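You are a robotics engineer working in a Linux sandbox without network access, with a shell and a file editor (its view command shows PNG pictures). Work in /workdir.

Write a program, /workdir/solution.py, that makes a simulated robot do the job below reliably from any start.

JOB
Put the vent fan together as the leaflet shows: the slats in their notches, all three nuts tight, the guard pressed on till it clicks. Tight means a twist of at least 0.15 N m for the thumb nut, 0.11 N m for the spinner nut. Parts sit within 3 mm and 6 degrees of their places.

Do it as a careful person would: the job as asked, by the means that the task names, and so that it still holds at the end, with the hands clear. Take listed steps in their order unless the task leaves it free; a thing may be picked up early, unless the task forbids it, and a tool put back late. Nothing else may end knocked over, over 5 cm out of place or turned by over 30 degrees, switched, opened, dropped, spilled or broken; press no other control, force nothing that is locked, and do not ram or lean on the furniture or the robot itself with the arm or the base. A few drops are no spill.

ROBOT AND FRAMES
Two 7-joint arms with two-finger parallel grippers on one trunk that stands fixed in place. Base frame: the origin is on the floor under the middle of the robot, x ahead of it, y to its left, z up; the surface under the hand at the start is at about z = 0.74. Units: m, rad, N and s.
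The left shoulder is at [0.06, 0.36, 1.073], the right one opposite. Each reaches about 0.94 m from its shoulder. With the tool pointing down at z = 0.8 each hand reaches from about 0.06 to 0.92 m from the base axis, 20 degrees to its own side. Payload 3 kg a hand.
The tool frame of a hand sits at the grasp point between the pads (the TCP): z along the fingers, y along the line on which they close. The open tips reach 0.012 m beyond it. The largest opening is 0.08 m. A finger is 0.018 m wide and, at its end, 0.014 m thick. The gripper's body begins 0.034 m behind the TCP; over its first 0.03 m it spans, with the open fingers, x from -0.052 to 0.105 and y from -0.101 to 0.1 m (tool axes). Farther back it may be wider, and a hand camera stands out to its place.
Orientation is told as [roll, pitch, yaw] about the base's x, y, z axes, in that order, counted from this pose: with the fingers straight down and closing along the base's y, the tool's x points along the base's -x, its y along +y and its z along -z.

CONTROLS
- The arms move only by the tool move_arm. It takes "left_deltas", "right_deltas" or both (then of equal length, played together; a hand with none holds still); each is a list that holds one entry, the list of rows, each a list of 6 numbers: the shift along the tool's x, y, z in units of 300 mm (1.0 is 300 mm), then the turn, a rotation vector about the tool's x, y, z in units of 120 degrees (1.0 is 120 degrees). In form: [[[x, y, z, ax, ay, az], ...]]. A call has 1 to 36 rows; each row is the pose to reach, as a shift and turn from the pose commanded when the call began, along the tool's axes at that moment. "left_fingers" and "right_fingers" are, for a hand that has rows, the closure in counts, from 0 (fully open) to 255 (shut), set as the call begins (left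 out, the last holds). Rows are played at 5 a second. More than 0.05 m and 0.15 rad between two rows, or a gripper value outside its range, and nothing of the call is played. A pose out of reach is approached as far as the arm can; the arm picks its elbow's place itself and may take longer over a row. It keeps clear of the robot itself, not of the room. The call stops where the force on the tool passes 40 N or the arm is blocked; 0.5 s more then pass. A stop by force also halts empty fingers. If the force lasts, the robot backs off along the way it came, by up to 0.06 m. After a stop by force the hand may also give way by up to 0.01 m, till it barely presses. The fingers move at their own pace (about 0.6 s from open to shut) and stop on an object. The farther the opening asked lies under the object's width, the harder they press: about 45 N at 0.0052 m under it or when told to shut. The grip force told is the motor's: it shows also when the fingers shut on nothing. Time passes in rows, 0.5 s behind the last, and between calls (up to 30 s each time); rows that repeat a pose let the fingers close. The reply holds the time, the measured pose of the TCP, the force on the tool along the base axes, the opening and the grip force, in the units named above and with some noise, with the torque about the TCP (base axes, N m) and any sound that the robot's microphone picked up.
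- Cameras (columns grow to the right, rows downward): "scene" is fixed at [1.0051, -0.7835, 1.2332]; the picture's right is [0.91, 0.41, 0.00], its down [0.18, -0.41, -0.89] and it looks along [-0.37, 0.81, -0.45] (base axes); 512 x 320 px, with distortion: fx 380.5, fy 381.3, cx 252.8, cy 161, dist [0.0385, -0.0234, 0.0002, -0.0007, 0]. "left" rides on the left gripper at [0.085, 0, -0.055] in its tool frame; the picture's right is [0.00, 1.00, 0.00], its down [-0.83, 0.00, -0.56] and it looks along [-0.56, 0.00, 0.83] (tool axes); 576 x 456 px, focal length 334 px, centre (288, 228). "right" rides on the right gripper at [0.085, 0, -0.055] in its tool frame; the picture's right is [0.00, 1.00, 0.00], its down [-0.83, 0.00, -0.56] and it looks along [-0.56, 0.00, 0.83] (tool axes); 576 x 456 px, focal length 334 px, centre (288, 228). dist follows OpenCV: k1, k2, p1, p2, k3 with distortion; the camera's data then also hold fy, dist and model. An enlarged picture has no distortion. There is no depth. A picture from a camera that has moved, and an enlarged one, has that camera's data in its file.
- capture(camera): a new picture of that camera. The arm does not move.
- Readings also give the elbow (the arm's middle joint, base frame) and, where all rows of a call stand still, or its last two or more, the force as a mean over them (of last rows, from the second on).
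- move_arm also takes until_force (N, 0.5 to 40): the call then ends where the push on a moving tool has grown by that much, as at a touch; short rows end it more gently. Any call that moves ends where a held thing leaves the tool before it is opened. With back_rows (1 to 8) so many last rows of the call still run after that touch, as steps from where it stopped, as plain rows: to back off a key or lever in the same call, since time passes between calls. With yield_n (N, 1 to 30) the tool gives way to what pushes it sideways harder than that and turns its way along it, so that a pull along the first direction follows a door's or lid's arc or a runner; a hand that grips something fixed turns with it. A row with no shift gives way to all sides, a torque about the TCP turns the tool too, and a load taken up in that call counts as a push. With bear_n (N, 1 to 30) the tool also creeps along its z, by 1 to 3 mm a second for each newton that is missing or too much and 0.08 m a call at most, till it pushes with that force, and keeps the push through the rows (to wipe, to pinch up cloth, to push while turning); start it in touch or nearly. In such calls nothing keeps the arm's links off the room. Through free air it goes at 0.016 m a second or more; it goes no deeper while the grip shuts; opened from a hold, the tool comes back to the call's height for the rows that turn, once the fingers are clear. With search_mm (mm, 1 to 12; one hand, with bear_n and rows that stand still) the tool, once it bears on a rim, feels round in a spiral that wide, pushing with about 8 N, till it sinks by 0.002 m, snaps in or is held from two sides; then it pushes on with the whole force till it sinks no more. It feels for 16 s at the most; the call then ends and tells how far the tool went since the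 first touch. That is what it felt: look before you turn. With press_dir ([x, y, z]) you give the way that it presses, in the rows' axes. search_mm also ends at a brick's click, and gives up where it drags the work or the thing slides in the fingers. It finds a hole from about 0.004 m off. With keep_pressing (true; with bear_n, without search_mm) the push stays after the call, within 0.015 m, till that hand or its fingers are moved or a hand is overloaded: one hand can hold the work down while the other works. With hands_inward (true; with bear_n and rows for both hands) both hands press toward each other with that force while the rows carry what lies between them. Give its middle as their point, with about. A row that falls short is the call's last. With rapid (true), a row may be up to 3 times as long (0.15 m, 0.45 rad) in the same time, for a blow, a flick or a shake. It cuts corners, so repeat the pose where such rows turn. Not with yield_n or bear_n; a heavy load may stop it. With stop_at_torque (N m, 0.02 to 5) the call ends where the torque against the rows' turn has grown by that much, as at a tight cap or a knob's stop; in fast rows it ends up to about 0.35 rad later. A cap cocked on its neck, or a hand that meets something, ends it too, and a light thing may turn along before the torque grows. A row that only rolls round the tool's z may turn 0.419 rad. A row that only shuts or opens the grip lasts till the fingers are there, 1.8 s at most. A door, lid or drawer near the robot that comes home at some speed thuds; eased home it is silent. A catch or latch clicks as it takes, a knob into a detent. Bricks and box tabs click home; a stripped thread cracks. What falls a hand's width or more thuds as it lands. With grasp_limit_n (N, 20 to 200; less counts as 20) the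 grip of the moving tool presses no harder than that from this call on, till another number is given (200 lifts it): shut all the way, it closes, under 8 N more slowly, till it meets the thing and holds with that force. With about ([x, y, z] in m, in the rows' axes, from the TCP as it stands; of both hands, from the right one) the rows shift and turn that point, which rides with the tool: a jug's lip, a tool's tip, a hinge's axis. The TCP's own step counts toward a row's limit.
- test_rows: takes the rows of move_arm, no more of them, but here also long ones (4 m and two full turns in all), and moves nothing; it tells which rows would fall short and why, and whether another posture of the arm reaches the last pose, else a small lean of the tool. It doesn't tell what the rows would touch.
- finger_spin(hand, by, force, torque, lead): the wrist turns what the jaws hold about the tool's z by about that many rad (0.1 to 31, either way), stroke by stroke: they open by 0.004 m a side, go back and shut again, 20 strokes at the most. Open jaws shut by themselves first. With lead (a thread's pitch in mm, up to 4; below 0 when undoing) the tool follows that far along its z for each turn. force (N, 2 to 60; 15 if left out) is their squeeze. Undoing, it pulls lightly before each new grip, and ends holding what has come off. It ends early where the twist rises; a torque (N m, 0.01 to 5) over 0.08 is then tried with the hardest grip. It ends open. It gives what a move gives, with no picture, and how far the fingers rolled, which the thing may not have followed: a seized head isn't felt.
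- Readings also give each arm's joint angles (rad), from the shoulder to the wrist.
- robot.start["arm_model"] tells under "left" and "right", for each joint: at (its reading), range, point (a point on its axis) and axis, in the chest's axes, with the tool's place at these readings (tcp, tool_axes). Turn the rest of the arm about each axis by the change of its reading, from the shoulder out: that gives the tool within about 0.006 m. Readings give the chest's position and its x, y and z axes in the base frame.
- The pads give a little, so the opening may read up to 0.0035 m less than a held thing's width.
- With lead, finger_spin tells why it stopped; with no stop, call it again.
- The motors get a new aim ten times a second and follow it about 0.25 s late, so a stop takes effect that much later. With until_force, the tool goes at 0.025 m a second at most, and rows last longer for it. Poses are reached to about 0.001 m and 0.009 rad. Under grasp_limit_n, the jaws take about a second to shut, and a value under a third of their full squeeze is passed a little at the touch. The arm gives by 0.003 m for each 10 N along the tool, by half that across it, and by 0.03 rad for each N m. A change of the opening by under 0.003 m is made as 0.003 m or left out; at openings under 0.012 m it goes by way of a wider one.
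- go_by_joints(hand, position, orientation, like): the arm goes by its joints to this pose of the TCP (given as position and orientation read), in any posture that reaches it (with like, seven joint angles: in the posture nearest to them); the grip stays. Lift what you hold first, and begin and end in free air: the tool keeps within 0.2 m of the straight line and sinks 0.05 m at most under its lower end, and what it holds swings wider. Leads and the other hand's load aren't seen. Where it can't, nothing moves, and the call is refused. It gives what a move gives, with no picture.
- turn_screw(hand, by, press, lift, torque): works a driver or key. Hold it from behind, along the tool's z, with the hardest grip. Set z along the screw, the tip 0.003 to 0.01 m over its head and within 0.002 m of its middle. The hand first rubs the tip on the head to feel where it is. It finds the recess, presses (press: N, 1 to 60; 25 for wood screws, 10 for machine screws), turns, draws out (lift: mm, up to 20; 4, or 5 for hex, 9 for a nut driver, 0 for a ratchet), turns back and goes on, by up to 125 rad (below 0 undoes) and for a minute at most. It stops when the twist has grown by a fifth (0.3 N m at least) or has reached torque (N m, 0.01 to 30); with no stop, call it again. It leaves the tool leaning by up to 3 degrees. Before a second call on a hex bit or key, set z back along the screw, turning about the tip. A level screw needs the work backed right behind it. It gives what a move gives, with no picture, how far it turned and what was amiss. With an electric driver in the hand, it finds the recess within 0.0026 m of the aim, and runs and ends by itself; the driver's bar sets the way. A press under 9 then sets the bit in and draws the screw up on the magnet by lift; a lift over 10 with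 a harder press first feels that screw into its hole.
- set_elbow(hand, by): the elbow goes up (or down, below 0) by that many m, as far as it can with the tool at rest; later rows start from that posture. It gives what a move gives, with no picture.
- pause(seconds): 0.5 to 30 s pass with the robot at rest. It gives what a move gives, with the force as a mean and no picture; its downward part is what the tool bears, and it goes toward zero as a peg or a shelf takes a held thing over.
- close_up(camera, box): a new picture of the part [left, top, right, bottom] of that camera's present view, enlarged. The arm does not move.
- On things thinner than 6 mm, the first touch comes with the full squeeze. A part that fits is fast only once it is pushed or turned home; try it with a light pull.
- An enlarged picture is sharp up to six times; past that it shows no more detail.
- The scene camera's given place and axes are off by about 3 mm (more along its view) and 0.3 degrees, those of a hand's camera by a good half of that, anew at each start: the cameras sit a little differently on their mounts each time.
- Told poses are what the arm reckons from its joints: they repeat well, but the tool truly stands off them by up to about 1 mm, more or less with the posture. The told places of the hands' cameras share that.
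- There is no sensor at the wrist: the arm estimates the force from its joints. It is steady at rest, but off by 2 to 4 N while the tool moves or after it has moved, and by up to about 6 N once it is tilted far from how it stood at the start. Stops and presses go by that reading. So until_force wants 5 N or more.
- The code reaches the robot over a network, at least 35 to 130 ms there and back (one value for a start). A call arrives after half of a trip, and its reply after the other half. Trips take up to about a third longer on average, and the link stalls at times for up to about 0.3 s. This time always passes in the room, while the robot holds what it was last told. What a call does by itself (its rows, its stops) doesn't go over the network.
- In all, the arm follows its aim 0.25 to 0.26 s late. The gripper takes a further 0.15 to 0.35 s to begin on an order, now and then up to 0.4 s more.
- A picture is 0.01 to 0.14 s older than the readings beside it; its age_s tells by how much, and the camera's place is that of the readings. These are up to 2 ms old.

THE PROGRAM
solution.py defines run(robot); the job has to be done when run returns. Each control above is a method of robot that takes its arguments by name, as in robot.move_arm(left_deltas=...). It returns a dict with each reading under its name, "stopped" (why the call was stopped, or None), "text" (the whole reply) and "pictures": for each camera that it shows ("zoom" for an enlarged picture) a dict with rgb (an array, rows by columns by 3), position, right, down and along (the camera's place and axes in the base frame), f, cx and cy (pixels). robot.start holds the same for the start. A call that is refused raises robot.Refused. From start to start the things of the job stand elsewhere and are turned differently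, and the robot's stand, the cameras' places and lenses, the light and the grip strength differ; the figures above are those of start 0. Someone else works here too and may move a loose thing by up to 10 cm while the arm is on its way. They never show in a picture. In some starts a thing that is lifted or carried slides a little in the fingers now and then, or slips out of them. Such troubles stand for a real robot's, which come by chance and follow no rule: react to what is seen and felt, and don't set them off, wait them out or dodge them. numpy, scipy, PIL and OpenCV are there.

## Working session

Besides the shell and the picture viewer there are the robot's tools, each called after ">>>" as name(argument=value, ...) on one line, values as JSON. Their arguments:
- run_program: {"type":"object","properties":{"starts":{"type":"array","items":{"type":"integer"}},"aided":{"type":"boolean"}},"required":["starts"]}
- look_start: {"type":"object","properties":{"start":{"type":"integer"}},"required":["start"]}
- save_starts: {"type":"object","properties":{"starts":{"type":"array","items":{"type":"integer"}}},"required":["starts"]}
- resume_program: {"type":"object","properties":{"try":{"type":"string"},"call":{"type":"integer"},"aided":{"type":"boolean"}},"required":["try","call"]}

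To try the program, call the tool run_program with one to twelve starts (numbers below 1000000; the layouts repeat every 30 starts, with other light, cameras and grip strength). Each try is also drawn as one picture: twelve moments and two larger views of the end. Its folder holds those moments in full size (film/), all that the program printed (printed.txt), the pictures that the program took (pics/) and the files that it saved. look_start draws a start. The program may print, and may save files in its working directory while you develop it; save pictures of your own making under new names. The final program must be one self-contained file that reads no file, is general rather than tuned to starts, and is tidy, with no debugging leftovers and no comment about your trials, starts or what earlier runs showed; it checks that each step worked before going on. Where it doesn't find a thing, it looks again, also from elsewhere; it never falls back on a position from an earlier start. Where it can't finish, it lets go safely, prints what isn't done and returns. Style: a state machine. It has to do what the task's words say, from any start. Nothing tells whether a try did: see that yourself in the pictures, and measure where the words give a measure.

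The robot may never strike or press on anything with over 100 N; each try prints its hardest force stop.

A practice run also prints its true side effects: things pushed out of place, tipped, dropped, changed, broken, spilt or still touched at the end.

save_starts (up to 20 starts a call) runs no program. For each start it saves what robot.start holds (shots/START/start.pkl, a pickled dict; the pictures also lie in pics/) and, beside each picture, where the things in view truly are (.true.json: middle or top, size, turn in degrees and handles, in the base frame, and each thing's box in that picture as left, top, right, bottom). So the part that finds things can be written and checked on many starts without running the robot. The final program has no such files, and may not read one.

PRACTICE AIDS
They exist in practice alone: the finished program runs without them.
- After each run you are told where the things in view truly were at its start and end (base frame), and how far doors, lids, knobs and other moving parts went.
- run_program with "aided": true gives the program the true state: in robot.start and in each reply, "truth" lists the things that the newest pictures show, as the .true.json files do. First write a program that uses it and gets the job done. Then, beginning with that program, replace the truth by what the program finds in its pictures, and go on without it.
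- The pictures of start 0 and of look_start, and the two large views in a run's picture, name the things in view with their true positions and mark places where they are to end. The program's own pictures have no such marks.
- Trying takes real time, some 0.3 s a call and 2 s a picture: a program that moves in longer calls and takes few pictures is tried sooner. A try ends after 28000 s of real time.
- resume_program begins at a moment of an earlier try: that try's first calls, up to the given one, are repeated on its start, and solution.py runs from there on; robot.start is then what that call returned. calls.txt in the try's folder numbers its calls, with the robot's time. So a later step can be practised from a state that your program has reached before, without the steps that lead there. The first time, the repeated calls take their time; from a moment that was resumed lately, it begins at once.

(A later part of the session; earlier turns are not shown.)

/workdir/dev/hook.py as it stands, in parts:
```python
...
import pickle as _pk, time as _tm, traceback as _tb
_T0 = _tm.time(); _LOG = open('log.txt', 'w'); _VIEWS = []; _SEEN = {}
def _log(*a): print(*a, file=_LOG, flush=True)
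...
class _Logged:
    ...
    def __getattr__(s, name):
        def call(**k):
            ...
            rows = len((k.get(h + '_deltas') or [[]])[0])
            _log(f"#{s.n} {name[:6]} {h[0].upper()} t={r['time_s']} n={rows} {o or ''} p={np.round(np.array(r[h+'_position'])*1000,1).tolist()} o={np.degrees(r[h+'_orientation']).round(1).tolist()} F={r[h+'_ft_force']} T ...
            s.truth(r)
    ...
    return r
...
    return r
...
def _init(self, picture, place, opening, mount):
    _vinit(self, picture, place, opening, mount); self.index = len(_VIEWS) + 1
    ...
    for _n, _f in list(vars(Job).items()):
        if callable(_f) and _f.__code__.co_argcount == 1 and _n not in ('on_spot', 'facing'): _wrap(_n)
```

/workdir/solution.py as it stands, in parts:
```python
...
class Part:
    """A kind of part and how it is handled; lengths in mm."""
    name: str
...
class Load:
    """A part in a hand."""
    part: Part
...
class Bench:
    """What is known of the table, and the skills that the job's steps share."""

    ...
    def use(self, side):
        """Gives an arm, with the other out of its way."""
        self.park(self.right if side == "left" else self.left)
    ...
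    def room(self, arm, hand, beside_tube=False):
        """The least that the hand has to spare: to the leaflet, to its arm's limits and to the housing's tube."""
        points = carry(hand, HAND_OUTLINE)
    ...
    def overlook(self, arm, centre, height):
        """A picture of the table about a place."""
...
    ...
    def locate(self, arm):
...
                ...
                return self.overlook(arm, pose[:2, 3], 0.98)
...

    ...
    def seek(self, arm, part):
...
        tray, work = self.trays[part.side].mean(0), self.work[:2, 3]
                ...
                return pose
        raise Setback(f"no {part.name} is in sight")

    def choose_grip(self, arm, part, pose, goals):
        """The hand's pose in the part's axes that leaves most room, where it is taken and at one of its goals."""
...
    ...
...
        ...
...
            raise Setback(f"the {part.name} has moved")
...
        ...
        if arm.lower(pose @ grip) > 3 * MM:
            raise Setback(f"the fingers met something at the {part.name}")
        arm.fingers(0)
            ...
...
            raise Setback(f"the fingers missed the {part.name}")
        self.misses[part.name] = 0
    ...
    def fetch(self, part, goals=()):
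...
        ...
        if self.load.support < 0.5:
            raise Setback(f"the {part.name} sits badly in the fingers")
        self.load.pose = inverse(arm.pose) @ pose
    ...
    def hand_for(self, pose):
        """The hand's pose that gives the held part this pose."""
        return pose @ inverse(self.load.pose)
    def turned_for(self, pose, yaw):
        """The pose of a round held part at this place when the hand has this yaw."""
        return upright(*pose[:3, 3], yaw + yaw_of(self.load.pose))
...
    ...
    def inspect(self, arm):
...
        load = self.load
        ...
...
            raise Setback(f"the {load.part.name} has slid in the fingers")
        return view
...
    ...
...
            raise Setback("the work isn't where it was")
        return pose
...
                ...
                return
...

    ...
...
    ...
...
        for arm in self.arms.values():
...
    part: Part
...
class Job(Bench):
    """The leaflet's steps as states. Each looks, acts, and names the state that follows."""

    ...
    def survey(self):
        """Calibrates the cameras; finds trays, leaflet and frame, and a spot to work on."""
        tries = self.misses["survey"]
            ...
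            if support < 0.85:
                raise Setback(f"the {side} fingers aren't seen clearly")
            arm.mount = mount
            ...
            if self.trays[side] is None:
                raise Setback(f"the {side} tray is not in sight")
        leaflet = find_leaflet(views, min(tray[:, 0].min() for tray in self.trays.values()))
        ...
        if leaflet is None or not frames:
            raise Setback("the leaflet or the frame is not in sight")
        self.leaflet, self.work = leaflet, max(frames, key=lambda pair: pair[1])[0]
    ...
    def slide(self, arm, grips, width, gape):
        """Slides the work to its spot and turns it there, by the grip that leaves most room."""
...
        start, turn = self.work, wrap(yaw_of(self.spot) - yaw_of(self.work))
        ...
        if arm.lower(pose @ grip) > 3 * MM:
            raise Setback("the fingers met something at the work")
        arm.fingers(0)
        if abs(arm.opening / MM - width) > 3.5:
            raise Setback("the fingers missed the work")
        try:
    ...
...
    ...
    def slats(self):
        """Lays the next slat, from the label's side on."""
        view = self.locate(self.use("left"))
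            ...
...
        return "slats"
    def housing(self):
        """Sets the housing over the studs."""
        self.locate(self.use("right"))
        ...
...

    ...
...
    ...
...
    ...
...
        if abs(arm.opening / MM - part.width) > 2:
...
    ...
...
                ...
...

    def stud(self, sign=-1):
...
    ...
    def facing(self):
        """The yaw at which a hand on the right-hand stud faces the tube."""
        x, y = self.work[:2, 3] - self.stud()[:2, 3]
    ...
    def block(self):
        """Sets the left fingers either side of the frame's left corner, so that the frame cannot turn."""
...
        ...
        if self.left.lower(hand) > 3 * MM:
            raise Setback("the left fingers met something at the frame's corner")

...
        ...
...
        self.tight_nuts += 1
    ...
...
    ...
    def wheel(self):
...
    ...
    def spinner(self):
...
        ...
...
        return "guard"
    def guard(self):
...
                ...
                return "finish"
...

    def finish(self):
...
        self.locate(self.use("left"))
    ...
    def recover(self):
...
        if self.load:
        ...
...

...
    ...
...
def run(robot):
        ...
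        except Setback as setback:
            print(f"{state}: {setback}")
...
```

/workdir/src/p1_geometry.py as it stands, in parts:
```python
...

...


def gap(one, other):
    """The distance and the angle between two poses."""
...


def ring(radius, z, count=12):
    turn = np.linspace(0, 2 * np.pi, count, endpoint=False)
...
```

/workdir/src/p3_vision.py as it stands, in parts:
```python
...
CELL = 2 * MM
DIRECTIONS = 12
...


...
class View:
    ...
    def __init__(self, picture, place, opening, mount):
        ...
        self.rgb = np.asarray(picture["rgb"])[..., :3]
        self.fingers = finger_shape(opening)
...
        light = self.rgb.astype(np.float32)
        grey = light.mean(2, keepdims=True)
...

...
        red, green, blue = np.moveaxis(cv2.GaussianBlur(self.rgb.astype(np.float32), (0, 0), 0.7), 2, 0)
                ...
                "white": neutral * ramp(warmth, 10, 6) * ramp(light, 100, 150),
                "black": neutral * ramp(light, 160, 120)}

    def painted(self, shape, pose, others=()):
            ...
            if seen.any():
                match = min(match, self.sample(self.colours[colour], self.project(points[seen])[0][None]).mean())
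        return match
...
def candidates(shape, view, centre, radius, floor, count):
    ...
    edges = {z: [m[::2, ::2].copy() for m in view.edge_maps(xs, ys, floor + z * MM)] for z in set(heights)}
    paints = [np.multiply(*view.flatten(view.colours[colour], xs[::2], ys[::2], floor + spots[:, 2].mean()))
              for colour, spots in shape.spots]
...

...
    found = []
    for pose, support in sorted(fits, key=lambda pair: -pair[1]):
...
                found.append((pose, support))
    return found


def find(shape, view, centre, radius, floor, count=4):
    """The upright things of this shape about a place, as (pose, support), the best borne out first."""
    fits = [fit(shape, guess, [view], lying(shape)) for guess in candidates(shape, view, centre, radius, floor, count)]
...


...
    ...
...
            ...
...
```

```bash
cd /workdir && cat > src/p4_arm.py <<'E'


# ---------------------------------------------------------------- the arms

FLIP = np.array([-1.0, 1.0, -1.0])
WIDEST = 0.08
TRAVEL = 0.89


class Setback(Exception):
    """A step didn't work out."""


class Link:
    """The robot, its latest readings and what it has heard."""

    def __init__(self, robot):
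        self.robot, self.reply, self.sounds = robot, robot.start, []

    def call(self, control, **arguments):
        try:
            self.reply = getattr(self.robot, control)(**arguments)
        except self.robot.Refused as refusal:
            raise Setback(f"{control} was refused: {refusal}") from refusal
        self.sounds += [line for line in self.reply["text"].splitlines() if line.startswith("heard")]
        return self.reply

    def heard(self, *words):
        return any(word in sound for sound in self.sounds for word in words)


class Arm:
    """One arm with its gripper and camera.

    Rows count from the commanded pose, which the arm misses by a little each time. So that pose is kept
    as the aim, and is drawn toward the readings only slowly.
    """

    def __init__(self, link, side):
        self.link, self.side = link, side
        self.sign = 1 if side == "left" else -1
        self.shoulder = np.array([0.06, self.sign * 0.36, 1.073])
        self.mount = MOUNT
        self.aim, self.trust = self.pose, 1

    def reading(self, name):
        return self.link.reply[f"{self.side}_{name}"]

    @property
    def pose(self):
        return pose_of(self.reading("position"), Rotation.from_euler("xyz", self.reading("orientation")).as_matrix())

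    @property
    def opening(self):
        return self.reading("opening")

    def wrist(self, pose):
        """How far the wrist is turned from the middle of its range at this pose."""
        x, y, _ = pose[:3, 3] - self.shoulder
        return wrap(yaw_of(pose) - np.arctan2(y, x) + self.sign * 45 * DEG)

    def slack(self, pose):
        """How far inside the arm's reach a pose lies; the wrist's range counts 0.1 m a radian."""
        reach = 0.81 - np.linalg.norm(pose[:2, 3] - self.shoulder[:2])
        return min(reach, 0.1 * (155 * DEG - abs(self.wrist(pose))))

    def line(self, start, end, stride):
        """Poses along the straight way, turning the way that the wrist can."""
        first, last = (np.r_[pose[:3, 3], Rotation.from_matrix(pose[:3, :3]).as_euler("xyz")] for pose in (start, end))
        change = last - first
        change[5] = self.wrist(end) - self.wrist(start) + wrap(change[5] - self.wrist(end) + self.wrist(start))
        count = int(max(np.linalg.norm(change[:3]) / stride, np.linalg.norm(change[3:]) / 0.13)) + 1
        steps = first + np.outer(np.arange(1, count + 1) / count, change)
        return [pose_of(step[:3], Rotation.from_euler("xyz", step[3:]).as_matrix()) for step in steps]

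    def send(self, rows, opening=None, **options):
        """Plays rows of shift (m) and turn (rad) in the hand's axes; tells why the call was stopped, if it was."""
        rows = np.array(rows, float)
        options[f"{self.side}_deltas"] = [(rows * np.r_[FLIP / 0.3, FLIP / (120 * DEG)]).tolist()]
        if opening is not None:
            options[f"{self.side}_fingers"] = round(255 * (1 - opening / WIDEST))
        stopped = self.link.call("move_arm", **options)["stopped"]
        self.aim = self.aim @ pose_of(rows[-1, :3], spin(rows[-1, 3:]))
        if stopped and "until_force" not in options:
            self.aim, self.trust = self.pose, 1
            raise Setback(f"the {self.side} arm was stopped: {stopped}")
        return stopped

    def play(self, poses, opening=None, **options):
        return self.send([step_between(self.aim, pose) for pose in poses], opening, **options)

    def follow(self, poses, opening=None):
        """Goes through the poses, where nothing should be in the way."""
        for i in range(0, len(poses), 20):
            part = poses[i:i + 20]
            self.play(part + part[-1:], opening)
            distance, turn = gap(self.pose, self.aim)
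            self.trust = 1 if distance > 2.5 * MM or turn > 1.2 * DEG else min(self.trust + 1, 8)
            step = step_between(self.aim, self.pose) / self.trust
            self.aim = self.aim @ pose_of(step[:3], spin(step[3:]))
            if distance > 12 * MM or turn > 4 * DEG:
                raise Setback(f"the {self.side} arm fell short")

    def go(self, *targets, opening=None, stride=0.035):
        ends = [self.aim, *targets]
        self.follow([pose for start, end in zip(ends, targets) for pose in self.line(start, end, stride)], opening)

    def travel(self, target, opening=None):
        """Goes up, across and down."""
        corners = [at_height(pose, TRAVEL) for pose in (self.aim, target) if pose[2, 3] < TRAVEL - 5 * MM]
        self.go(*corners, target, opening=opening)

    def lower(self, target):
        """Goes gently to a pose nearby and stops at a touch; gives the height by which it fell short."""
        start = self.aim
        if self.play(self.line(start, target, max(4 * MM, gap(start, target)[0] / 30)), until_force=7):
            self.aim = min(self.line(start, target, 0.2 * MM), key=lambda pose: gap(pose, self.pose)[0])
        return self.pose[2, 3] - target[2, 3]

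    def rise(self, height):
        self.play(self.line(self.aim, raised(self.aim, height), 0.015))

    def fingers(self, opening):
        self.send([np.zeros(6)], opening)

    def roll(self, angle, sink=0.0, press=0.0):
        """Turns the hand about its own axis, anticlockwise from above; it sinks on the way, and by press at once."""
        count = int(abs(angle) / 0.39) + 1
        shares = np.r_[np.zeros(2 * (press > 0)), np.arange(1, count + 1) / count]
        self.send(np.outer(shares, (0, 0, -sink, 0, 0, angle)) - (0, 0, press, 0, 0, 0))

    def look(self):
        picture = self.link.robot.capture(camera=self.side)["pictures"][self.side]
        return View(picture, self.reading("position"), self.opening, self.mount)
E
python - <<'E'
p='/workdir/src/p1_geometry.py'; s=open(p).read()
a=s.index("def gap(one"); b=s.index("def ring(")
s=s[:a]+'''def step_between(one, other):
    """The shift and the rotation vector that lead from one pose to another, in the first one's axes."""
    step = inverse(one) @ other
    return np.r_[step[:3, 3], Rotation.from_matrix(step[:3, :3]).as_rotvec()]


def gap(one, other):
    """The distance and the angle between two poses."""
    return np.linalg.norm(step_between(one, other).reshape(2, 3), axis=1)


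'''+s[b:]
open(p,'w').write(s)
p='/workdir/src/p3_vision.py'; s=open(p).read()
s=s.replace('''def find_tray(view):''','''def find_askew(shape, views, centre, radius, floors):
    """Like find, for things that may be tilted and lie at any of these heights; it takes views from two places."""
    leans = [pose_of(axes=spin(turn)) for turn in np.r_[[(0, 0, 0)], ring(12 * DEG, 0, 4)]]
    guesses = [guess for floor in floors for view in views for guess in candidates(shape, view, centre, radius, floor, 3)]
    rough = [fit(shape, guess, views, ASKEW, 5 * MM) for guess in guesses]
    fits = [fit(shape, pose @ lean, views, ASKEW, 5 * MM) for pose, _ in best_of(shape, views, rough, 0.2, 5 * MM)[:8]
            for lean in leans]
    return best_of(shape, views, rough + fits, 0.6, 15 * MM)


def find_tray(view):''')
a=s.index("def find(shape"); b=s.index("def find_askew")
s=s[:a]+'''def best_of(shape, views, fits, least, spacing):
    """Those (pose, support) pairs that have the thing's colours and no better one beside them, the best first."""
    found = []
    for pose, support in sorted(fits, key=lambda pair: -pair[1]):
        if support > least and all(gap(pose, other)[0] > spacing for other, _ in found):
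            if max(view.painted(shape, pose) for view in views) > 0.4:
                found.append((pose, support))
    return found


def find(shape, view, centre, radius, floor, count=4):
    """The upright things of this shape about a place, as (pose, support), the best borne out first."""
    fits = [fit(shape, guess, [view], lying(shape)) for guess in candidates(shape, view, centre, radius, floor, count)]
    return best_of(shape, [view], fits, 0.5, 20 * MM)


'''+s[b:]
s=s.replace('''DIRECTIONS = 12
''','''DIRECTIONS = 12
ASKEW = (0.01, 0.01, 0.01, 0.3, 0.3, 0.1)
''')
s=s.replace('''        self.fingers = finger_shape(opening)
''','''        self.fingers = finger_shape(opening)
        self.colours = self.colour_maps()
''')
s=s.replace('''    def colour(self, name):
        """How well each pixel has the colour, from 0 to 1."""''','''    def colour_maps(self):
        """How well each pixel has each colour, from 0 to 1."""''')
s=s.replace("ramp(light, 160, 120)}[name]","ramp(light, 160, 120)}")
s=s.replace("self.colour(colour)","self.colours[colour]").replace("view.colour(colour)","view.colours[colour]").replace('view.colour("green")','view.colours["green"]').replace('view.colour("white")','view.colours["white"]')
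open(p,'w').write(s)
E
cat > src/p5_bench.py <<'E'


# ---------------------------------------------------------------- handling the parts

@dataclass(frozen=True)
class Part:
    """A kind of part and how it is handled; lengths in mm."""
    name: str
    shape: Shape
    side: str       # the arm that handles it
    height: float
    hold: float     # the grasp point's height over its underside
    width: float    # the opening when it is held
    gape: float     # the opening with which the fingers come down
    lift: float     # its underside's height over the table when it is carried


SLAT_PART = Part("slat", SLAT, "left", 9, 16.5, 6.7, 20, 52)
HOUSING_PART = Part("housing", HOUSING, "right", 72, 41, 41.6, 50, 38)
NUT_PART = Part("thumb nut", NUT, "right", 17, 20, 21.6, 34, 40)
WHEEL_PART = Part("fan wheel", WHEEL, "left", 22, 27, 30.8, 42, 52)
SPINNER_PART = Part("spinner nut", SPINNER, "right", 18, 17.5, 21.9, 34, 43)
GUARD_PART = Part("guard", GUARD, "left", 42, 44, 30.5, 45, 43)

HAND_OUTLINE = MM * np.array([(x, y, 34) for x in (-26, 26) for y in range(-100, 101, 25)]
                             + [(x, y, 48) for x in (-105, -70, 50) for y in (-25, 25)]
                             + [(0, y, -12) for y in (-35, 35)])
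FEELERS = MM * np.array([(0, 0), (1.2, 0), (-1.2, 0), (0, 1.2), (0, -1.2), (2.4, 0), (-2.4, 0)])
OVER_TUBE = TABLE + 98 * MM
BERTH = 0.135


@dataclass
class Load:
    """A part in a hand."""
    part: Part
    pose: np.ndarray    # in the hand's axes
    support: float = 0.0


class Bench:
    """What is known of the table, and the skills that the job's steps share."""

    def __init__(self, robot):
        self.link = Link(robot)
        self.arms = {side: Arm(self.link, side) for side in ("left", "right")}
        self.left, self.right = self.arms.values()
        self.trays, self.leaflet = {}, None
        self.work, self.shape = None, FRAME     # where the frame lies, and what it has grown into
        self.spot = None                        # where it should lie
        self.load = None
        self.home = None                        # where the latest part was taken from
        self.stray = None                       # a part that may lie anyhow, and about where
        self.misses = Counter()

    def park(self, arm):
        rest = upright(self.leaflet[0, 3] + 0.03, arm.sign * 0.42, 1.03)
        if gap(arm.pose, rest)[0] > 20 * MM:
            arm.travel(rest)

    def use(self, side):
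        """Gives an arm, with the other out of its way."""
        self.park(self.right if side == "left" else self.left)
        return self.arms[side]

    def room(self, arm, hand, beside_tube=False):
        """The least that the hand has to spare: to the leaflet, to its arm's limits and to the housing's tube."""
        points = carry(hand, HAND_OUTLINE)
        ahead = carry(inverse(self.leaflet), points)
        spare = [arm.slack(hand), (ahead[:, 0] + ahead[:, 2] / LEAFLET_SLOPE).min()]
        if beside_tube:
            local = carry(inverse(self.work), points)
            spare.append(np.maximum(np.linalg.norm(local[:, :2], axis=1) - 56 * MM, local[:, 2] - 96 * MM).min())
        return min(*spare, 20 * MM)

    def overlook(self, arm, centre, height):
        """A picture of the table about a place."""
        arm.travel(upright(max(centre[0] - 0.05, self.leaflet[0, 3]), np.clip(centre[1], -0.42, 0.42), height))
        return arm.look()

    def locate(self, arm):
        """Measures the work anew, looking farther round if it has moved; gives a picture of it."""
        shape, spread = self.shape, lying(self.shape, 1 * MM)
        for ahead, aside, height in ((0, 0, 0.98), (0, 0, 1.05), (0.06, 0.08 * arm.sign, 1.05), (0.06, 0, 1.05)):
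            centre = self.work[:2, 3] + (ahead, aside)
            view = self.overlook(arm, centre, height)
            fits = [fit(shape, self.work, [view], spread)]
            if fits[0][1] < 0.8:
                fits += [fit(shape, pose, [view], spread) for pose, _ in find(shape, view, centre, 0.16, TABLE)]
            pose, support = max(fits, key=lambda pair: pair[1])
            if support > 0.65:
                self.work = upright(*pose[:3, 3], yaw_of(self.work) + wrap(yaw_of(pose) - yaw_of(self.work), shape.period))
                if np.linalg.norm(centre - pose[:2, 3]) < 0.04 and height < 1:
                    return view
                return self.overlook(arm, pose[:2, 3], 0.98)
        raise Setback("the work is not in sight")

    def on_work(self, pose):
        return np.abs(carry(inverse(self.work), pose[:3, 3])[:2]).max() < 82 * MM

    def on_tray(self, pose):
        return any(cv2.pointPolygonTest(np.float32(corners), np.float32(pose[:2, 3]), False) > 0
                   for corners in self.trays.values())

    def seek(self, arm, part):
        """The pose of a loose part that lies level: on its tray, or else round about."""
        tray, work = self.trays[part.side].mean(0), self.work[:2, 3]
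        for centre in (tray, (tray + work) / 2, tray + (0.1, 0), tray + (0, arm.sign * 0.1), work + (0.08, 0)):
            view = self.overlook(arm, centre, 1.03)
            found = [pose for floor in (TRAY_FLOOR, TABLE) for pose, support in find(part.shape, view, centre, 0.24, floor, 12)
                     if support > 0.75 and self.on_tray(pose) == (floor > TABLE) and not self.on_work(pose)
                     and carry(inverse(self.leaflet), pose[:3, 3])[0] > 0]
            if found:
                pose = sorted(found, key=lambda pose: apart(pose, self.work))[self.misses[part.name] % len(found)]
                if part is HOUSING_PART:
                    turns = [pose @ upright(0, 0, 0, turn) for turn in (0, np.pi / 2)]
                    pose = max(turns, key=lambda turn: fit(HOLES, turn, [view], [0.3 * MM] * 3 + [1e-6] * 3, 1 * MM)[1])
                return pose
        raise Setback(f"no {part.name} is in sight")

    def choose_grip(self, arm, part, pose, goals):
        """The hand's pose in the part's axes that leaves most room, where it is taken and at one of its goals."""
        misses = self.misses[part.name]
        liked = (0 if part.side == "left" else np.pi / 2) + 1.1 * misses
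        step = np.pi if part is SLAT_PART else np.pi / 2 if part is HOUSING_PART else np.pi / 12
        along = (0, 0, 20, -20)[misses % 4] if part is SLAT_PART else 0
        grips = [upright(along * MM, 0, part.hold * MM, yaw) for yaw in np.arange(0, 2 * np.pi, step)]

        def merit(grip):
            there = max((self.room(arm, goal @ grip) for goal in goals), default=1)
            here = self.room(arm, pose @ grip, self.shape is not FRAME)
            return min(here, there) + MM * np.cos(yaw_of(pose @ grip) - liked)

        return max(grips, key=merit)

    def grip(self, arm, part, pose, spread, goals=()):
        """Goes to a part, measures it twice on the way, and grips it where it lies."""
        shape, grip = part.shape, self.choose_grip(arm, part, pose, goals)
        hover = (part.height - part.hold + 22) * MM
        arm.travel(raised(shifted(pose @ grip, z=hover), 0.1), part.gape * MM)
        far = arm.look()
        pose, support = fit(shape, pose, [far], lying(shape), 4 * MM)
        if support > 0.5:
            arm.go(shifted(pose @ grip, z=hover))
            near = arm.look()
            support = fit(shape, pose, [near], spread)[1]
        if support < 0.55:
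            raise Setback(f"the {part.name} has moved")
        pose, _ = fit(shape, pose, [far, near], spread)
        arm.go(shifted(pose @ grip, z=hover))
        self.misses[part.name] += 1
        if arm.lower(pose @ grip) > 3 * MM:
            raise Setback(f"the fingers met something at the {part.name}")
        arm.fingers(0)
        if abs(arm.opening / MM - part.width) > 2:
            self.stray = part, pose
            raise Setback(f"the fingers missed the {part.name}")
        self.misses[part.name] = 0
        self.load = Load(part, inverse(arm.pose) @ pose)
        self.load.pose[1, 3] = 0

    def fetch(self, part, goals=()):
        """Finds a part, grips it, and notes how it sits in the fingers."""
        arm = self.use(part.side)
        self.home = self.seek(arm, part)
        self.grip(arm, part, self.home, lying(part.shape, 0.7 * MM), goals)
        pose, self.load.support = fit(part.shape, arm.pose @ self.load.pose, [arm.look()], lying(part.shape, 0.02 * MM))
        if self.load.support < 0.5:
            raise Setback(f"the {part.name} sits badly in the fingers")
        self.load.pose = inverse(arm.pose) @ pose
        return arm

    def hand_for(self, pose):
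        """The hand's pose that gives the held part this pose."""
        return pose @ inverse(self.load.pose)

    def turned_for(self, pose, yaw):
        """The pose of a round held part at this place when the hand has this yaw."""
        return upright(*pose[:3, 3], yaw + yaw_of(self.load.pose))

    def bring(self, arm, pose):
        """Carries the held part to a pose: low, but within a berth of the tube high enough to clear it."""
        goal, drop = self.hand_for(pose), self.load.pose[2, 3]
        low = TABLE + self.load.part.lift * MM - drop
        way = arm.line(arm.aim, goal, 5 * MM)
        near = [hand for hand in way if apart(hand, self.work) < BERTH]
        if self.shape is FRAME or min(apart(hand, self.work) for hand in way) > 0.085:
            corners = [at_height(hand, max(low, way[0][2, 3])) for hand in (arm.aim, goal)]
        else:
            corners = [at_height(hand, low) for hand in (arm.aim, near[0]) if apart(arm.aim, self.work) > BERTH]
            corners += [at_height(hand, OVER_TUBE - drop) for hand in (near[0], near[-1])]
            corners += [at_height(goal, corners[-1][2, 3])] * (apart(goal, self.work) > BERTH)
        arm.go(*corners, goal)

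    def inspect(self, arm):
        """Checks that the held part still sits in the fingers as it did; gives the picture."""
        load = self.load
        view, expected = arm.look(), arm.pose @ load.pose
        pose, support = fit(load.part.shape, expected, [view], (1 * MM, 1 * MM, 0.3 * MM, 0.02, 0.02, 0.02), 2 * MM)
        distance, turn = gap(pose, expected)
        if abs(arm.opening / MM - load.part.width) > 2 or support < load.support - 0.35 or distance > 2 * MM or turn > 3 * DEG:
            raise Setback(f"the {load.part.name} has slid in the fingers")
        return view

    def measure(self, shape, guess, views, spread, others=()):
        """Fits a shape to pictures in which the held part hides some of it."""
        others = [*others, *((self.load.part.shape, view.hand @ self.load.pose) for view in views)]
        return fit(shape, guess, views, spread, others=others)

    def confirm(self, shape, guess, views, others=()):
        """The pose of the work, or of a part of it, as seen past the held part."""
        pose, support = self.measure(shape, guess, views, lying(shape, 0.7 * MM), others)
        if support < 0.5 or apart(pose, guess) > 5 * MM:
            raise Setback("the work isn't where it was")
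        return pose

    def set_down(self, arm, pose, hover, allowed):
        """Lowers the held part to a pose; where it lands more than allowed above it, feels round for the way in."""
        for x, y in FEELERS:
            hand = shifted(self.hand_for(pose), x, y)
            arm.go(at_height(arm.aim, hand[2, 3] + hover), raised(hand, hover), stride=0.02)
            if arm.lower(raised(hand, -2 * MM)) < allowed + 2 * MM:
                return
        raise Setback(f"the {self.load.part.name} doesn't go into its place")

    def release(self, arm, gape):
        arm.rise(0.5 * MM)
        arm.fingers(gape * MM)
        self.load = None

    def put_back(self, arm):
        """Lays the held part down where it was taken from."""
        part, home = self.load.part, self.home
        if not part.shape.period:
            home = self.turned_for(home, np.pi / 2 * (part.side == "right"))
        homes = [home @ upright(0, 0, 0, turn) for turn in (0, np.pi)]
        home = max(homes, key=lambda home: self.room(arm, self.hand_for(home)))
        self.bring(arm, raised(home, 20 * MM))
        arm.lower(self.hand_for(raised(home, -4 * MM)))
        self.release(arm, part.gape)
        self.stray = part, home

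    def clear_hands(self):
        """Lets go of whatever is gripped, and lifts the hands."""
        for arm in self.arms.values():
            if arm.reading("gripper_force") > 5:
                arm.fingers(arm.opening + 10 * MM)
            if arm.pose[2, 3] < TRAVEL - 5 * MM:
                arm.go(at_height(arm.aim, TRAVEL), stride=0.02)
E
cat > src/p6_job.py <<'E'


# ---------------------------------------------------------------- the job

FRAME_YAW = -45 * DEG
PITCH, THREAD = 1 * MM, 6 * MM
PROBE = 8 * DEG
PATIENCE = 8


@dataclass(frozen=True)
class Screwing:
    """How a kind of nut is done up."""
    part: Part
    stroke: float   # the turn of one grip
    twist: float    # N m that count as tight
    press: float    # how far the hand bears down in the last strokes, so that the table holds the fan


THUMB_SCREWING = Screwing(NUT_PART, 60 * DEG, 0.15, 0)
SPINNER_SCREWING = Screwing(SPINNER_PART, 180 * DEG, 0.11, 3 * MM)


class Job(Bench):
    """The leaflet's steps as states. Each looks, acts, and names the state that follows."""

    def __init__(self, robot):
        super().__init__(robot)
        self.tight_nuts = 0
        self.step = "survey"    # the step to go back to after a setback

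    # ---- finding the way about

    def survey(self):
        """Calibrates the cameras; finds trays, leaflet and frame, and a spot to work on."""
        tries = self.misses["survey"]
        self.misses["survey"] += 1
        for arm in self.arms.values():
            x, y, z = arm.pose[:3, 3]
            arm.go(upright(x, np.clip(y, -0.42, 0.42), max(z, 1.04)), opening=WIDEST)
        for arm in self.arms.values():
            arm.go(upright(0.46 + 0.05 * (0, -1, 1)[tries % 3], arm.sign * (0.22 + 0.03 * (tries % 2)), 1.05))
        views = []
        for side, arm in self.arms.items():
            mount, support = find_mount(arm.look())
            if support < 0.85:
                raise Setback(f"the {side} fingers aren't seen clearly")
            arm.mount = mount
            views.append(arm.look())
            self.trays[side] = find_tray(views[-1])
            if self.trays[side] is None:
                raise Setback(f"the {side} tray is not in sight")
        leaflet = find_leaflet(views, min(tray[:, 0].min() for tray in self.trays.values()))
        low, high = self.trays["right"][:, 1].max(), self.trays["left"][:, 1].min()
        frames = [pair for view in views for pair in find(FRAME, view, (0.65, (low + high) / 2), 0.24, TABLE)]
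        if leaflet is None or not frames:
            raise Setback("the leaflet or the frame is not in sight")
        self.leaflet, self.work = leaflet, max(frames, key=lambda pair: pair[1])[0]
        x, y, _ = carry(leaflet, (0.133, (low + high) / 2, 0))
        self.spot = upright(x, y, TABLE, FRAME_YAW)
        return "slats"

    def on_spot(self):
        return apart(self.work, self.spot) < 10 * MM and abs(wrap(yaw_of(self.work) - yaw_of(self.spot))) < 6 * DEG

    def slide(self, arm, grips, width, gape):
        """Slides the work to its spot and turns it there, by the grip that leaves most room."""
        self.misses["slide"] += 1
        if self.misses["slide"] > 2 * PATIENCE:
            raise Setback("the work doesn't stay on its spot")
        start, turn = self.work, wrap(yaw_of(self.spot) - yaw_of(self.work))
        shift = np.r_[self.spot[:2, 3] - start[:2, 3], 0]
        way = [pose_of(shift * share) @ start for share in np.linspace(0, 1, int(np.linalg.norm(shift) / 0.012) + 2)]
        options = []
        for angle in (turn, turn - np.sign(turn) * 2 * np.pi, turn / 2, turn / 4):
            turning = [way[-1] @ upright(0, 0, 0, a) for a in np.linspace(0, angle, int(abs(angle) / 0.1) + 2)]
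            for grip in grips:
                hands = [pose @ grip for pose in way + turning]
                merit = min(self.room(arm, hand) for hand in hands) - 4 * MM * abs(wrap(turn - angle)) - MM * abs(angle)
                options.append((merit + 0.3 * MM * np.cos(arm.wrist(hands[len(hands) // 2])), grip, hands))
        _, grip, hands = max(options, key=lambda option: option[0])
        arm.travel(raised(hands[0], 0.06), gape * MM)
        pose, support = fit(self.shape, start, [arm.look()], lying(self.shape, 1 * MM))
        if support < 0.5 or apart(pose, start) > 4 * MM:
            raise Setback("the work isn't where it was")
        arm.go(raised(pose @ grip, 0.055))
        if arm.lower(pose @ grip) > 3 * MM:
            raise Setback("the fingers met something at the work")
        arm.fingers(0)
        if abs(arm.opening / MM - width) > 3.5:
            raise Setback("the fingers missed the work")
        try:
            arm.follow([at_height(hand, arm.aim[2, 3]) for hand in hands])
        finally:
            self.work = at_height(levelled(arm.pose @ inverse(grip)), start[2, 3])
        arm.fingers(gape * MM)

    def slide_frame(self):
        bars = ((69.3, 0, np.pi / 2), (-10, 68, 0), (-10, -68, 0))
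        grips = [upright(x * MM, y * MM, 21 * MM, yaw + half) for x, y, yaw in bars for half in (0, np.pi)]
        self.slide(self.use("left"), grips, 22, 34)

    def slide_case(self):
        height = (HOUSING_SEAT + HOUSING_PART.hold) * MM
        grips = [upright(0, 0, height, yaw) for yaw in np.arange(0, 2 * np.pi, np.pi / 12)]
        self.slide(self.use("right"), grips, HOUSING_PART.width, HOUSING_PART.gape)

    # ---- slats and housing

    def notch(self, x):
        """The pose of a slat in the notches at x."""
        return self.work @ upright(x * MM, 0, SLAT_SEAT * MM, -np.pi / 2)

    def sits(self, view, shape, seat, others=()):
        pose, support = fit(shape, seat, [view], lying(shape), 2 * MM, others)
        return support > 0.8 and apart(pose, seat) < 2.5 * MM

    def slats(self):
        """Lays the next slat, from the label's side on."""
        view = self.locate(self.use("left"))
        if not self.on_spot():
            self.slide_frame()
            return "slats"
        empty = [x for x in NOTCHES if not self.sits(view, SLAT, self.notch(x), [(FRAME, self.work)])]
        if not empty:
            return "housing"
        arm = self.fetch(SLAT_PART, [self.notch(empty[0])])
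        self.bring(arm, raised(self.notch(empty[0]), 18 * MM))
        self.work = self.confirm(FRAME, self.work, [self.inspect(arm)])
        self.set_down(arm, self.notch(empty[0]), 14 * MM, 7.5 * MM)
        self.release(arm, 13)
        if not self.sits(self.locate(arm), SLAT, self.notch(empty[0]), [(FRAME, self.work)]):
            self.stray = SLAT_PART, self.notch(empty[0])
            raise Setback("the slat doesn't lie in its notches")
        return "slats"

    def housing(self):
        """Sets the housing over the studs."""
        self.locate(self.use("right"))
        if not self.on_spot():
            return "slats"
        goals = [self.work @ upright(0, 0, HOUSING_SEAT * MM, half) for half in (0, np.pi)]
        arm = self.fetch(HOUSING_PART, goals)
        goal = max(goals, key=lambda goal: self.room(arm, self.hand_for(goal)) + MM * np.cos(arm.wrist(self.hand_for(goal))))
        self.bring(arm, raised(goal, 20 * MM))
        self.inspect(arm)
        self.set_down(arm, goal, 17 * MM, 3 * MM)
        self.release(arm, HOUSING_PART.gape)
        self.shape = CASE
        return "thumb_nut"

    # ---- nuts

    def height_on_thread(self, view, shape, seat):
        """How far above its seat a nut stands on a thread; None if there is none."""
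        spread = (0.4 * MM, 0.4 * MM, 3 * MM, 1e-6, 1e-6, 1e-6)
        pose, support = max((fit(shape, raised(seat, share * THREAD), [view], spread) for share in (0, 0.5, 1)),
                            key=lambda pair: pair[1])
        if support > 0.6 and apart(pose, seat) < 2.5 * MM and view.painted(shape, pose) > 0.4:
            return pose[2, 3] - seat[2, 3]
        return None

    def regrip(self, screwing, seat, height, yaw):
        """Grips a nut that stands on its thread."""
        arm, part = self.right, screwing.part
        hand = upright(*seat[:2, 3], seat[2, 3] + height + part.hold * MM, yaw)
        arm.travel(raised(hand, 25 * MM), part.gape * MM)
        if arm.lower(hand) > 3 * MM:
            raise Setback(f"the fingers met something at the {part.name}")
        arm.fingers(0)

    def stroke(self, screwing, angle, press=0.0):
        """Turns the gripped nut, lets go and grips anew; gives the twist that the nut bore at the end."""
        arm, part = self.right, screwing.part
        if abs(arm.opening / MM - part.width) > 2:
            raise Setback(f"the fingers have lost the {part.name}")
        arm.roll(-angle, PITCH * angle / (2 * np.pi), press)
        bearing = arm.reading("ft_torque")[2]
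        arm.fingers(31 * MM)
        twist = bearing - arm.reading("ft_torque")[2]
        arm.roll(angle, -press)
        arm.fingers(0)
        return twist

    def screw(self, screwing, height):
        """Runs the gripped nut down by about this height, then goes on in short strokes till it bears its twist."""
        turn = 2 * np.pi * height / PITCH - 60 * DEG
        while turn > PROBE:
            self.stroke(screwing, min(turn, screwing.stroke))
            turn -= screwing.stroke
        enough, tight = screwing.twist + 0.03, 0
        for angle in [PROBE] * 14 + [60 * DEG, PROBE, PROBE] * 18:
            twist = self.stroke(screwing, angle, screwing.press)
            tight = tight + 1 if twist > enough else 0
            if tight == 2:
                return self.clear_hands()
        raise Setback(f"the {screwing.part.name} doesn't come tight")

    def stud(self, sign=-1):
        """The seat of the nut on the right-hand stud (or on the left-hand one)."""
        studs = [self.work @ upright(side * STUD * MM, -side * STUD * MM, NUT_SEAT * MM) for side in (-1, 1)]
        return max(studs, key=lambda stud: sign * stud[1, 3])

    def facing(self):
        """The yaw at which a hand on the right-hand stud faces the tube."""
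        x, y = self.work[:2, 3] - self.stud()[:2, 3]
        return np.arctan2(y, x)

    def block(self):
        """Sets the left fingers either side of the frame's left corner, so that the frame cannot turn."""
        hand = shifted(upright(*self.work[:2, 3], self.work[2, 3] + 19 * MM, self.facing() + np.pi), x=-112 * MM)
        self.left.travel(shifted(hand, x=-20 * MM, z=40 * MM), 27 * MM)
        self.left.go(raised(hand, 22 * MM))
        if self.left.lower(hand) > 3 * MM:
            raise Setback("the left fingers met something at the frame's corner")

    def thumb_nut(self):
        """Turns a stud to the right-hand side, sets a thumb nut on it and does that up."""
        arm = self.use("right")
        view = self.locate(arm)
        if not self.on_spot():
            self.slide_case()
            return "thumb_nut"
        yaws = [self.facing() + side * THUMB_SCREWING.stroke / 2 for side in (-1, 1)]
        height = self.height_on_thread(view, NUT, self.stud())
        if height is None:
            self.fetch(NUT_PART)
            views = []
            for yaw in yaws:
                self.bring(arm, self.turned_for(raised(self.stud(), 20 * MM), yaw))
                views.append(self.inspect(arm))
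            self.work = self.confirm(CASE, self.work, views)
            stud, _ = self.measure(BARE_STUD, self.stud(), views, (1 * MM, 1 * MM, 1e-6, 1e-6, 1e-6, 1e-6))
            self.set_down(arm, self.turned_for(raised(stud, THREAD), yaws[1]), 8 * MM, 2 * MM)
            self.load, height = None, THREAD
        else:
            self.regrip(THUMB_SCREWING, self.stud(), height, yaws[1])
            height -= 1.5 * MM
        self.block()
        self.screw(THUMB_SCREWING, height)
        height = self.height_on_thread(self.locate(self.use("right")), NUT, self.stud())
        if height is None or height > 2.5 * MM:
            raise Setback("the thumb nut isn't down")
        self.tight_nuts += 1
        if self.tight_nuts == 2:
            return "wheel"
        self.spot = self.spot @ upright(0, 0, 0, np.pi)
        return "thumb_nut"

    # ---- what goes on the shaft and the tube

    def on_axis(self, height):
        return raised(self.work, height * MM)

    def over_tube(self, part, yaw, others=()):
        """Fetches a part and holds it over the shaft; gives its pose there at the height of the frame's underside."""
        arm = self.fetch(part)
        self.bring(arm, self.turned_for(at_height(self.work, OVER_TUBE), yaw))
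        view = self.inspect(arm)
        if part is GUARD_PART:
            return self.turned_for(self.confirm(CASE, self.work, [view]), yaw)
        housing = self.confirm(HOUSING, self.on_axis(HOUSING_SEAT), [view], others)
        return self.turned_for(raised(housing, -HOUSING_SEAT * MM), yaw)

    def wheel(self):
        """Slips the fan wheel onto the shaft."""
        arm = self.use("left")
        if self.sits(self.locate(arm), WHEEL, self.on_axis(WHEEL_SEAT), [(CASE, self.work)]):
            return "spinner"
        self.set_down(arm, raised(self.over_tube(WHEEL_PART, 0), WHEEL_SEAT * MM), 36 * MM, 2.5 * MM)
        self.release(arm, 38)
        return "wheel"

    def spinner(self):
        """Sets the spinner nut on the shaft and does it up."""
        arm, yaw = self.use("right"), 170 * DEG
        height = self.height_on_thread(self.locate(arm), SPINNER, self.on_axis(SPINNER_SEAT))
        if height is None:
            axis = self.over_tube(SPINNER_PART, yaw, [(WHEEL, self.on_axis(WHEEL_SEAT))])
            self.set_down(arm, raised(axis, SPINNER_SEAT * MM + THREAD), 8 * MM, 2 * MM)
            self.load, height = None, THREAD
        else:
            self.regrip(SPINNER_SCREWING, self.on_axis(SPINNER_SEAT), height, yaw)
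            height -= 1.5 * MM
        self.screw(SPINNER_SCREWING, height)
        height = self.height_on_thread(self.locate(arm), SPINNER, self.on_axis(SPINNER_SEAT))
        if height is None or height > 2.5 * MM:
            raise Setback("the spinner nut isn't down")
        return "guard"

    def guard(self):
        """Sets the guard on the tube and presses till it clicks."""
        arm = self.use("left")
        self.locate(arm)
        seat = raised(self.over_tube(GUARD_PART, 0), GUARD_SEAT * MM)
        self.link.sounds.clear()
        self.set_down(arm, seat, 14 * MM, 4 * MM)
        for _ in range(3):
            arm.send(np.zeros((15, 6)), bear_n=30)
            for _ in range(6):
                if arm.reading("ft_force")[2] > 6:
                    arm.rise(0.3 * MM * arm.reading("ft_force")[2])
            arm.aim, arm.trust = arm.pose, 1
            if self.link.heard("snap", "click"):
                self.release(arm, GUARD_PART.gape)
                self.shape = FAN
                return "finish"
        raise Setback("the guard doesn't click")

    def finish(self):
        """Checks that the guard sits, and takes the hands away."""
        self.locate(self.use("left"))
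        self.park(self.left)

    # ---- after a setback

    def recover(self):
        """Lays a held part back, notes a lost one, and lifts the hands."""
        if self.load:
            part, arm = self.load.part, self.arms[self.load.part.side]
            if arm.opening > part.width * MM / 2:
                self.put_back(arm)
            else:
                self.stray, self.load = (part, arm.pose), None
        self.clear_hands()
        return "retrieve" if self.stray else self.step

    def placed(self, part, pose):
        """Whether a part at this pose is built in."""
        seats = {SLAT_PART: [self.notch(x) for x in NOTCHES], NUT_PART: [self.stud(-1), self.stud(1)],
                 WHEEL_PART: [self.on_axis(WHEEL_SEAT)], SPINNER_PART: [self.on_axis(SPINNER_SEAT)]}.get(part, [])
        return tilt_of(pose) < 3 * DEG and any(apart(pose, seat) < 3 * MM and gap(pose, seat)[0] < 8 * MM for seat in seats)

    def retrieve(self):
        """Looks for a part that has gone astray; unless it lies level and free, brings it back to its tray."""
        part, place = self.stray
        arm, centre = self.use(part.side), place[:2, 3]
        views = [self.overlook(arm, centre + (0, side * 0.04), 0.98) for side in (-1, 1)]
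        floors = TABLE + MM * np.array([4, 12, 20] + [32, 56, 70, 84] * (self.shape is CASE))
        found = [pose for pose, _ in find_askew(part.shape, views, centre, 0.12, floors) if not self.placed(part, pose)]
        for pose in found:
            if self.on_work(pose) or tilt_of(pose) > 4 * DEG or pose[2, 3] > TRAY_FLOOR + 3 * MM:
                self.grip(arm, part, pose, ASKEW)
                self.put_back(arm)
                return "retrieve"
        self.stray = None
        return self.step


def run(robot):
    job, state, setbacks = Job(robot), "survey", Counter()
    while state:
        if state not in ("recover", "retrieve"):
            job.step = state
        try:
            state = getattr(job, state)()
        except Setback as setback:
            print(f"{state}: {setback}")
            setbacks[job.step] += 1
            if setbacks[job.step] > PATIENCE:
                print(f"Not done: {job.step} and what follows.")
                return job.clear_hands()
            state = "recover"
    print("Done.")
E
python - <<'E'
p='/workdir/dev/hook.py'; s=open(p).read()
s=s.replace("ey={r[h+'_elbow'][1]:.2f}","j={r[h+'_joint angles'][:3]} w={_tm.time()-_T0:.0f}")
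s=s.replace("_LOG = open(","_T0 = _tm.time(); _LOG = open(")
s=s.replace("def _init(self, picture","""_askew = find_askew
def find_askew(shape, views, *a, **k):
    _depth[0] += 1; r = _askew(shape, views, *a, **k); _depth[0] -= 1
    _log(f'   askew {_nm(shape)} v={[v.index for v in views]}', *[f'[{_sh(T)} q={q:.2f}]' for T, q in r])
    return r
_stroke = Job.stroke
def _st(self, screwing, angle, press=0.0):
    t = _stroke(self, screwing, angle, press); _log(f'   twist {angle/DEG:.0f} {t:.2f}'); return t
Job.stroke = _st
def _init(self, picture""")
s=s.replace("('on_spot', 'facing')","('on_spot', 'facing')")
open(p,'w').write(s)
E
grep -n "^import\|^from" src/p1_geometry.py; ./build.sh dev; python -m pyflakes solution.py 2>/dev/null | head
```

```text
1:from collections import Counter
2:from dataclasses import dataclass
4:import cv2
5:import numpy as np
6:from scipy.spatial.transform import Rotation
1396 solution.py
```

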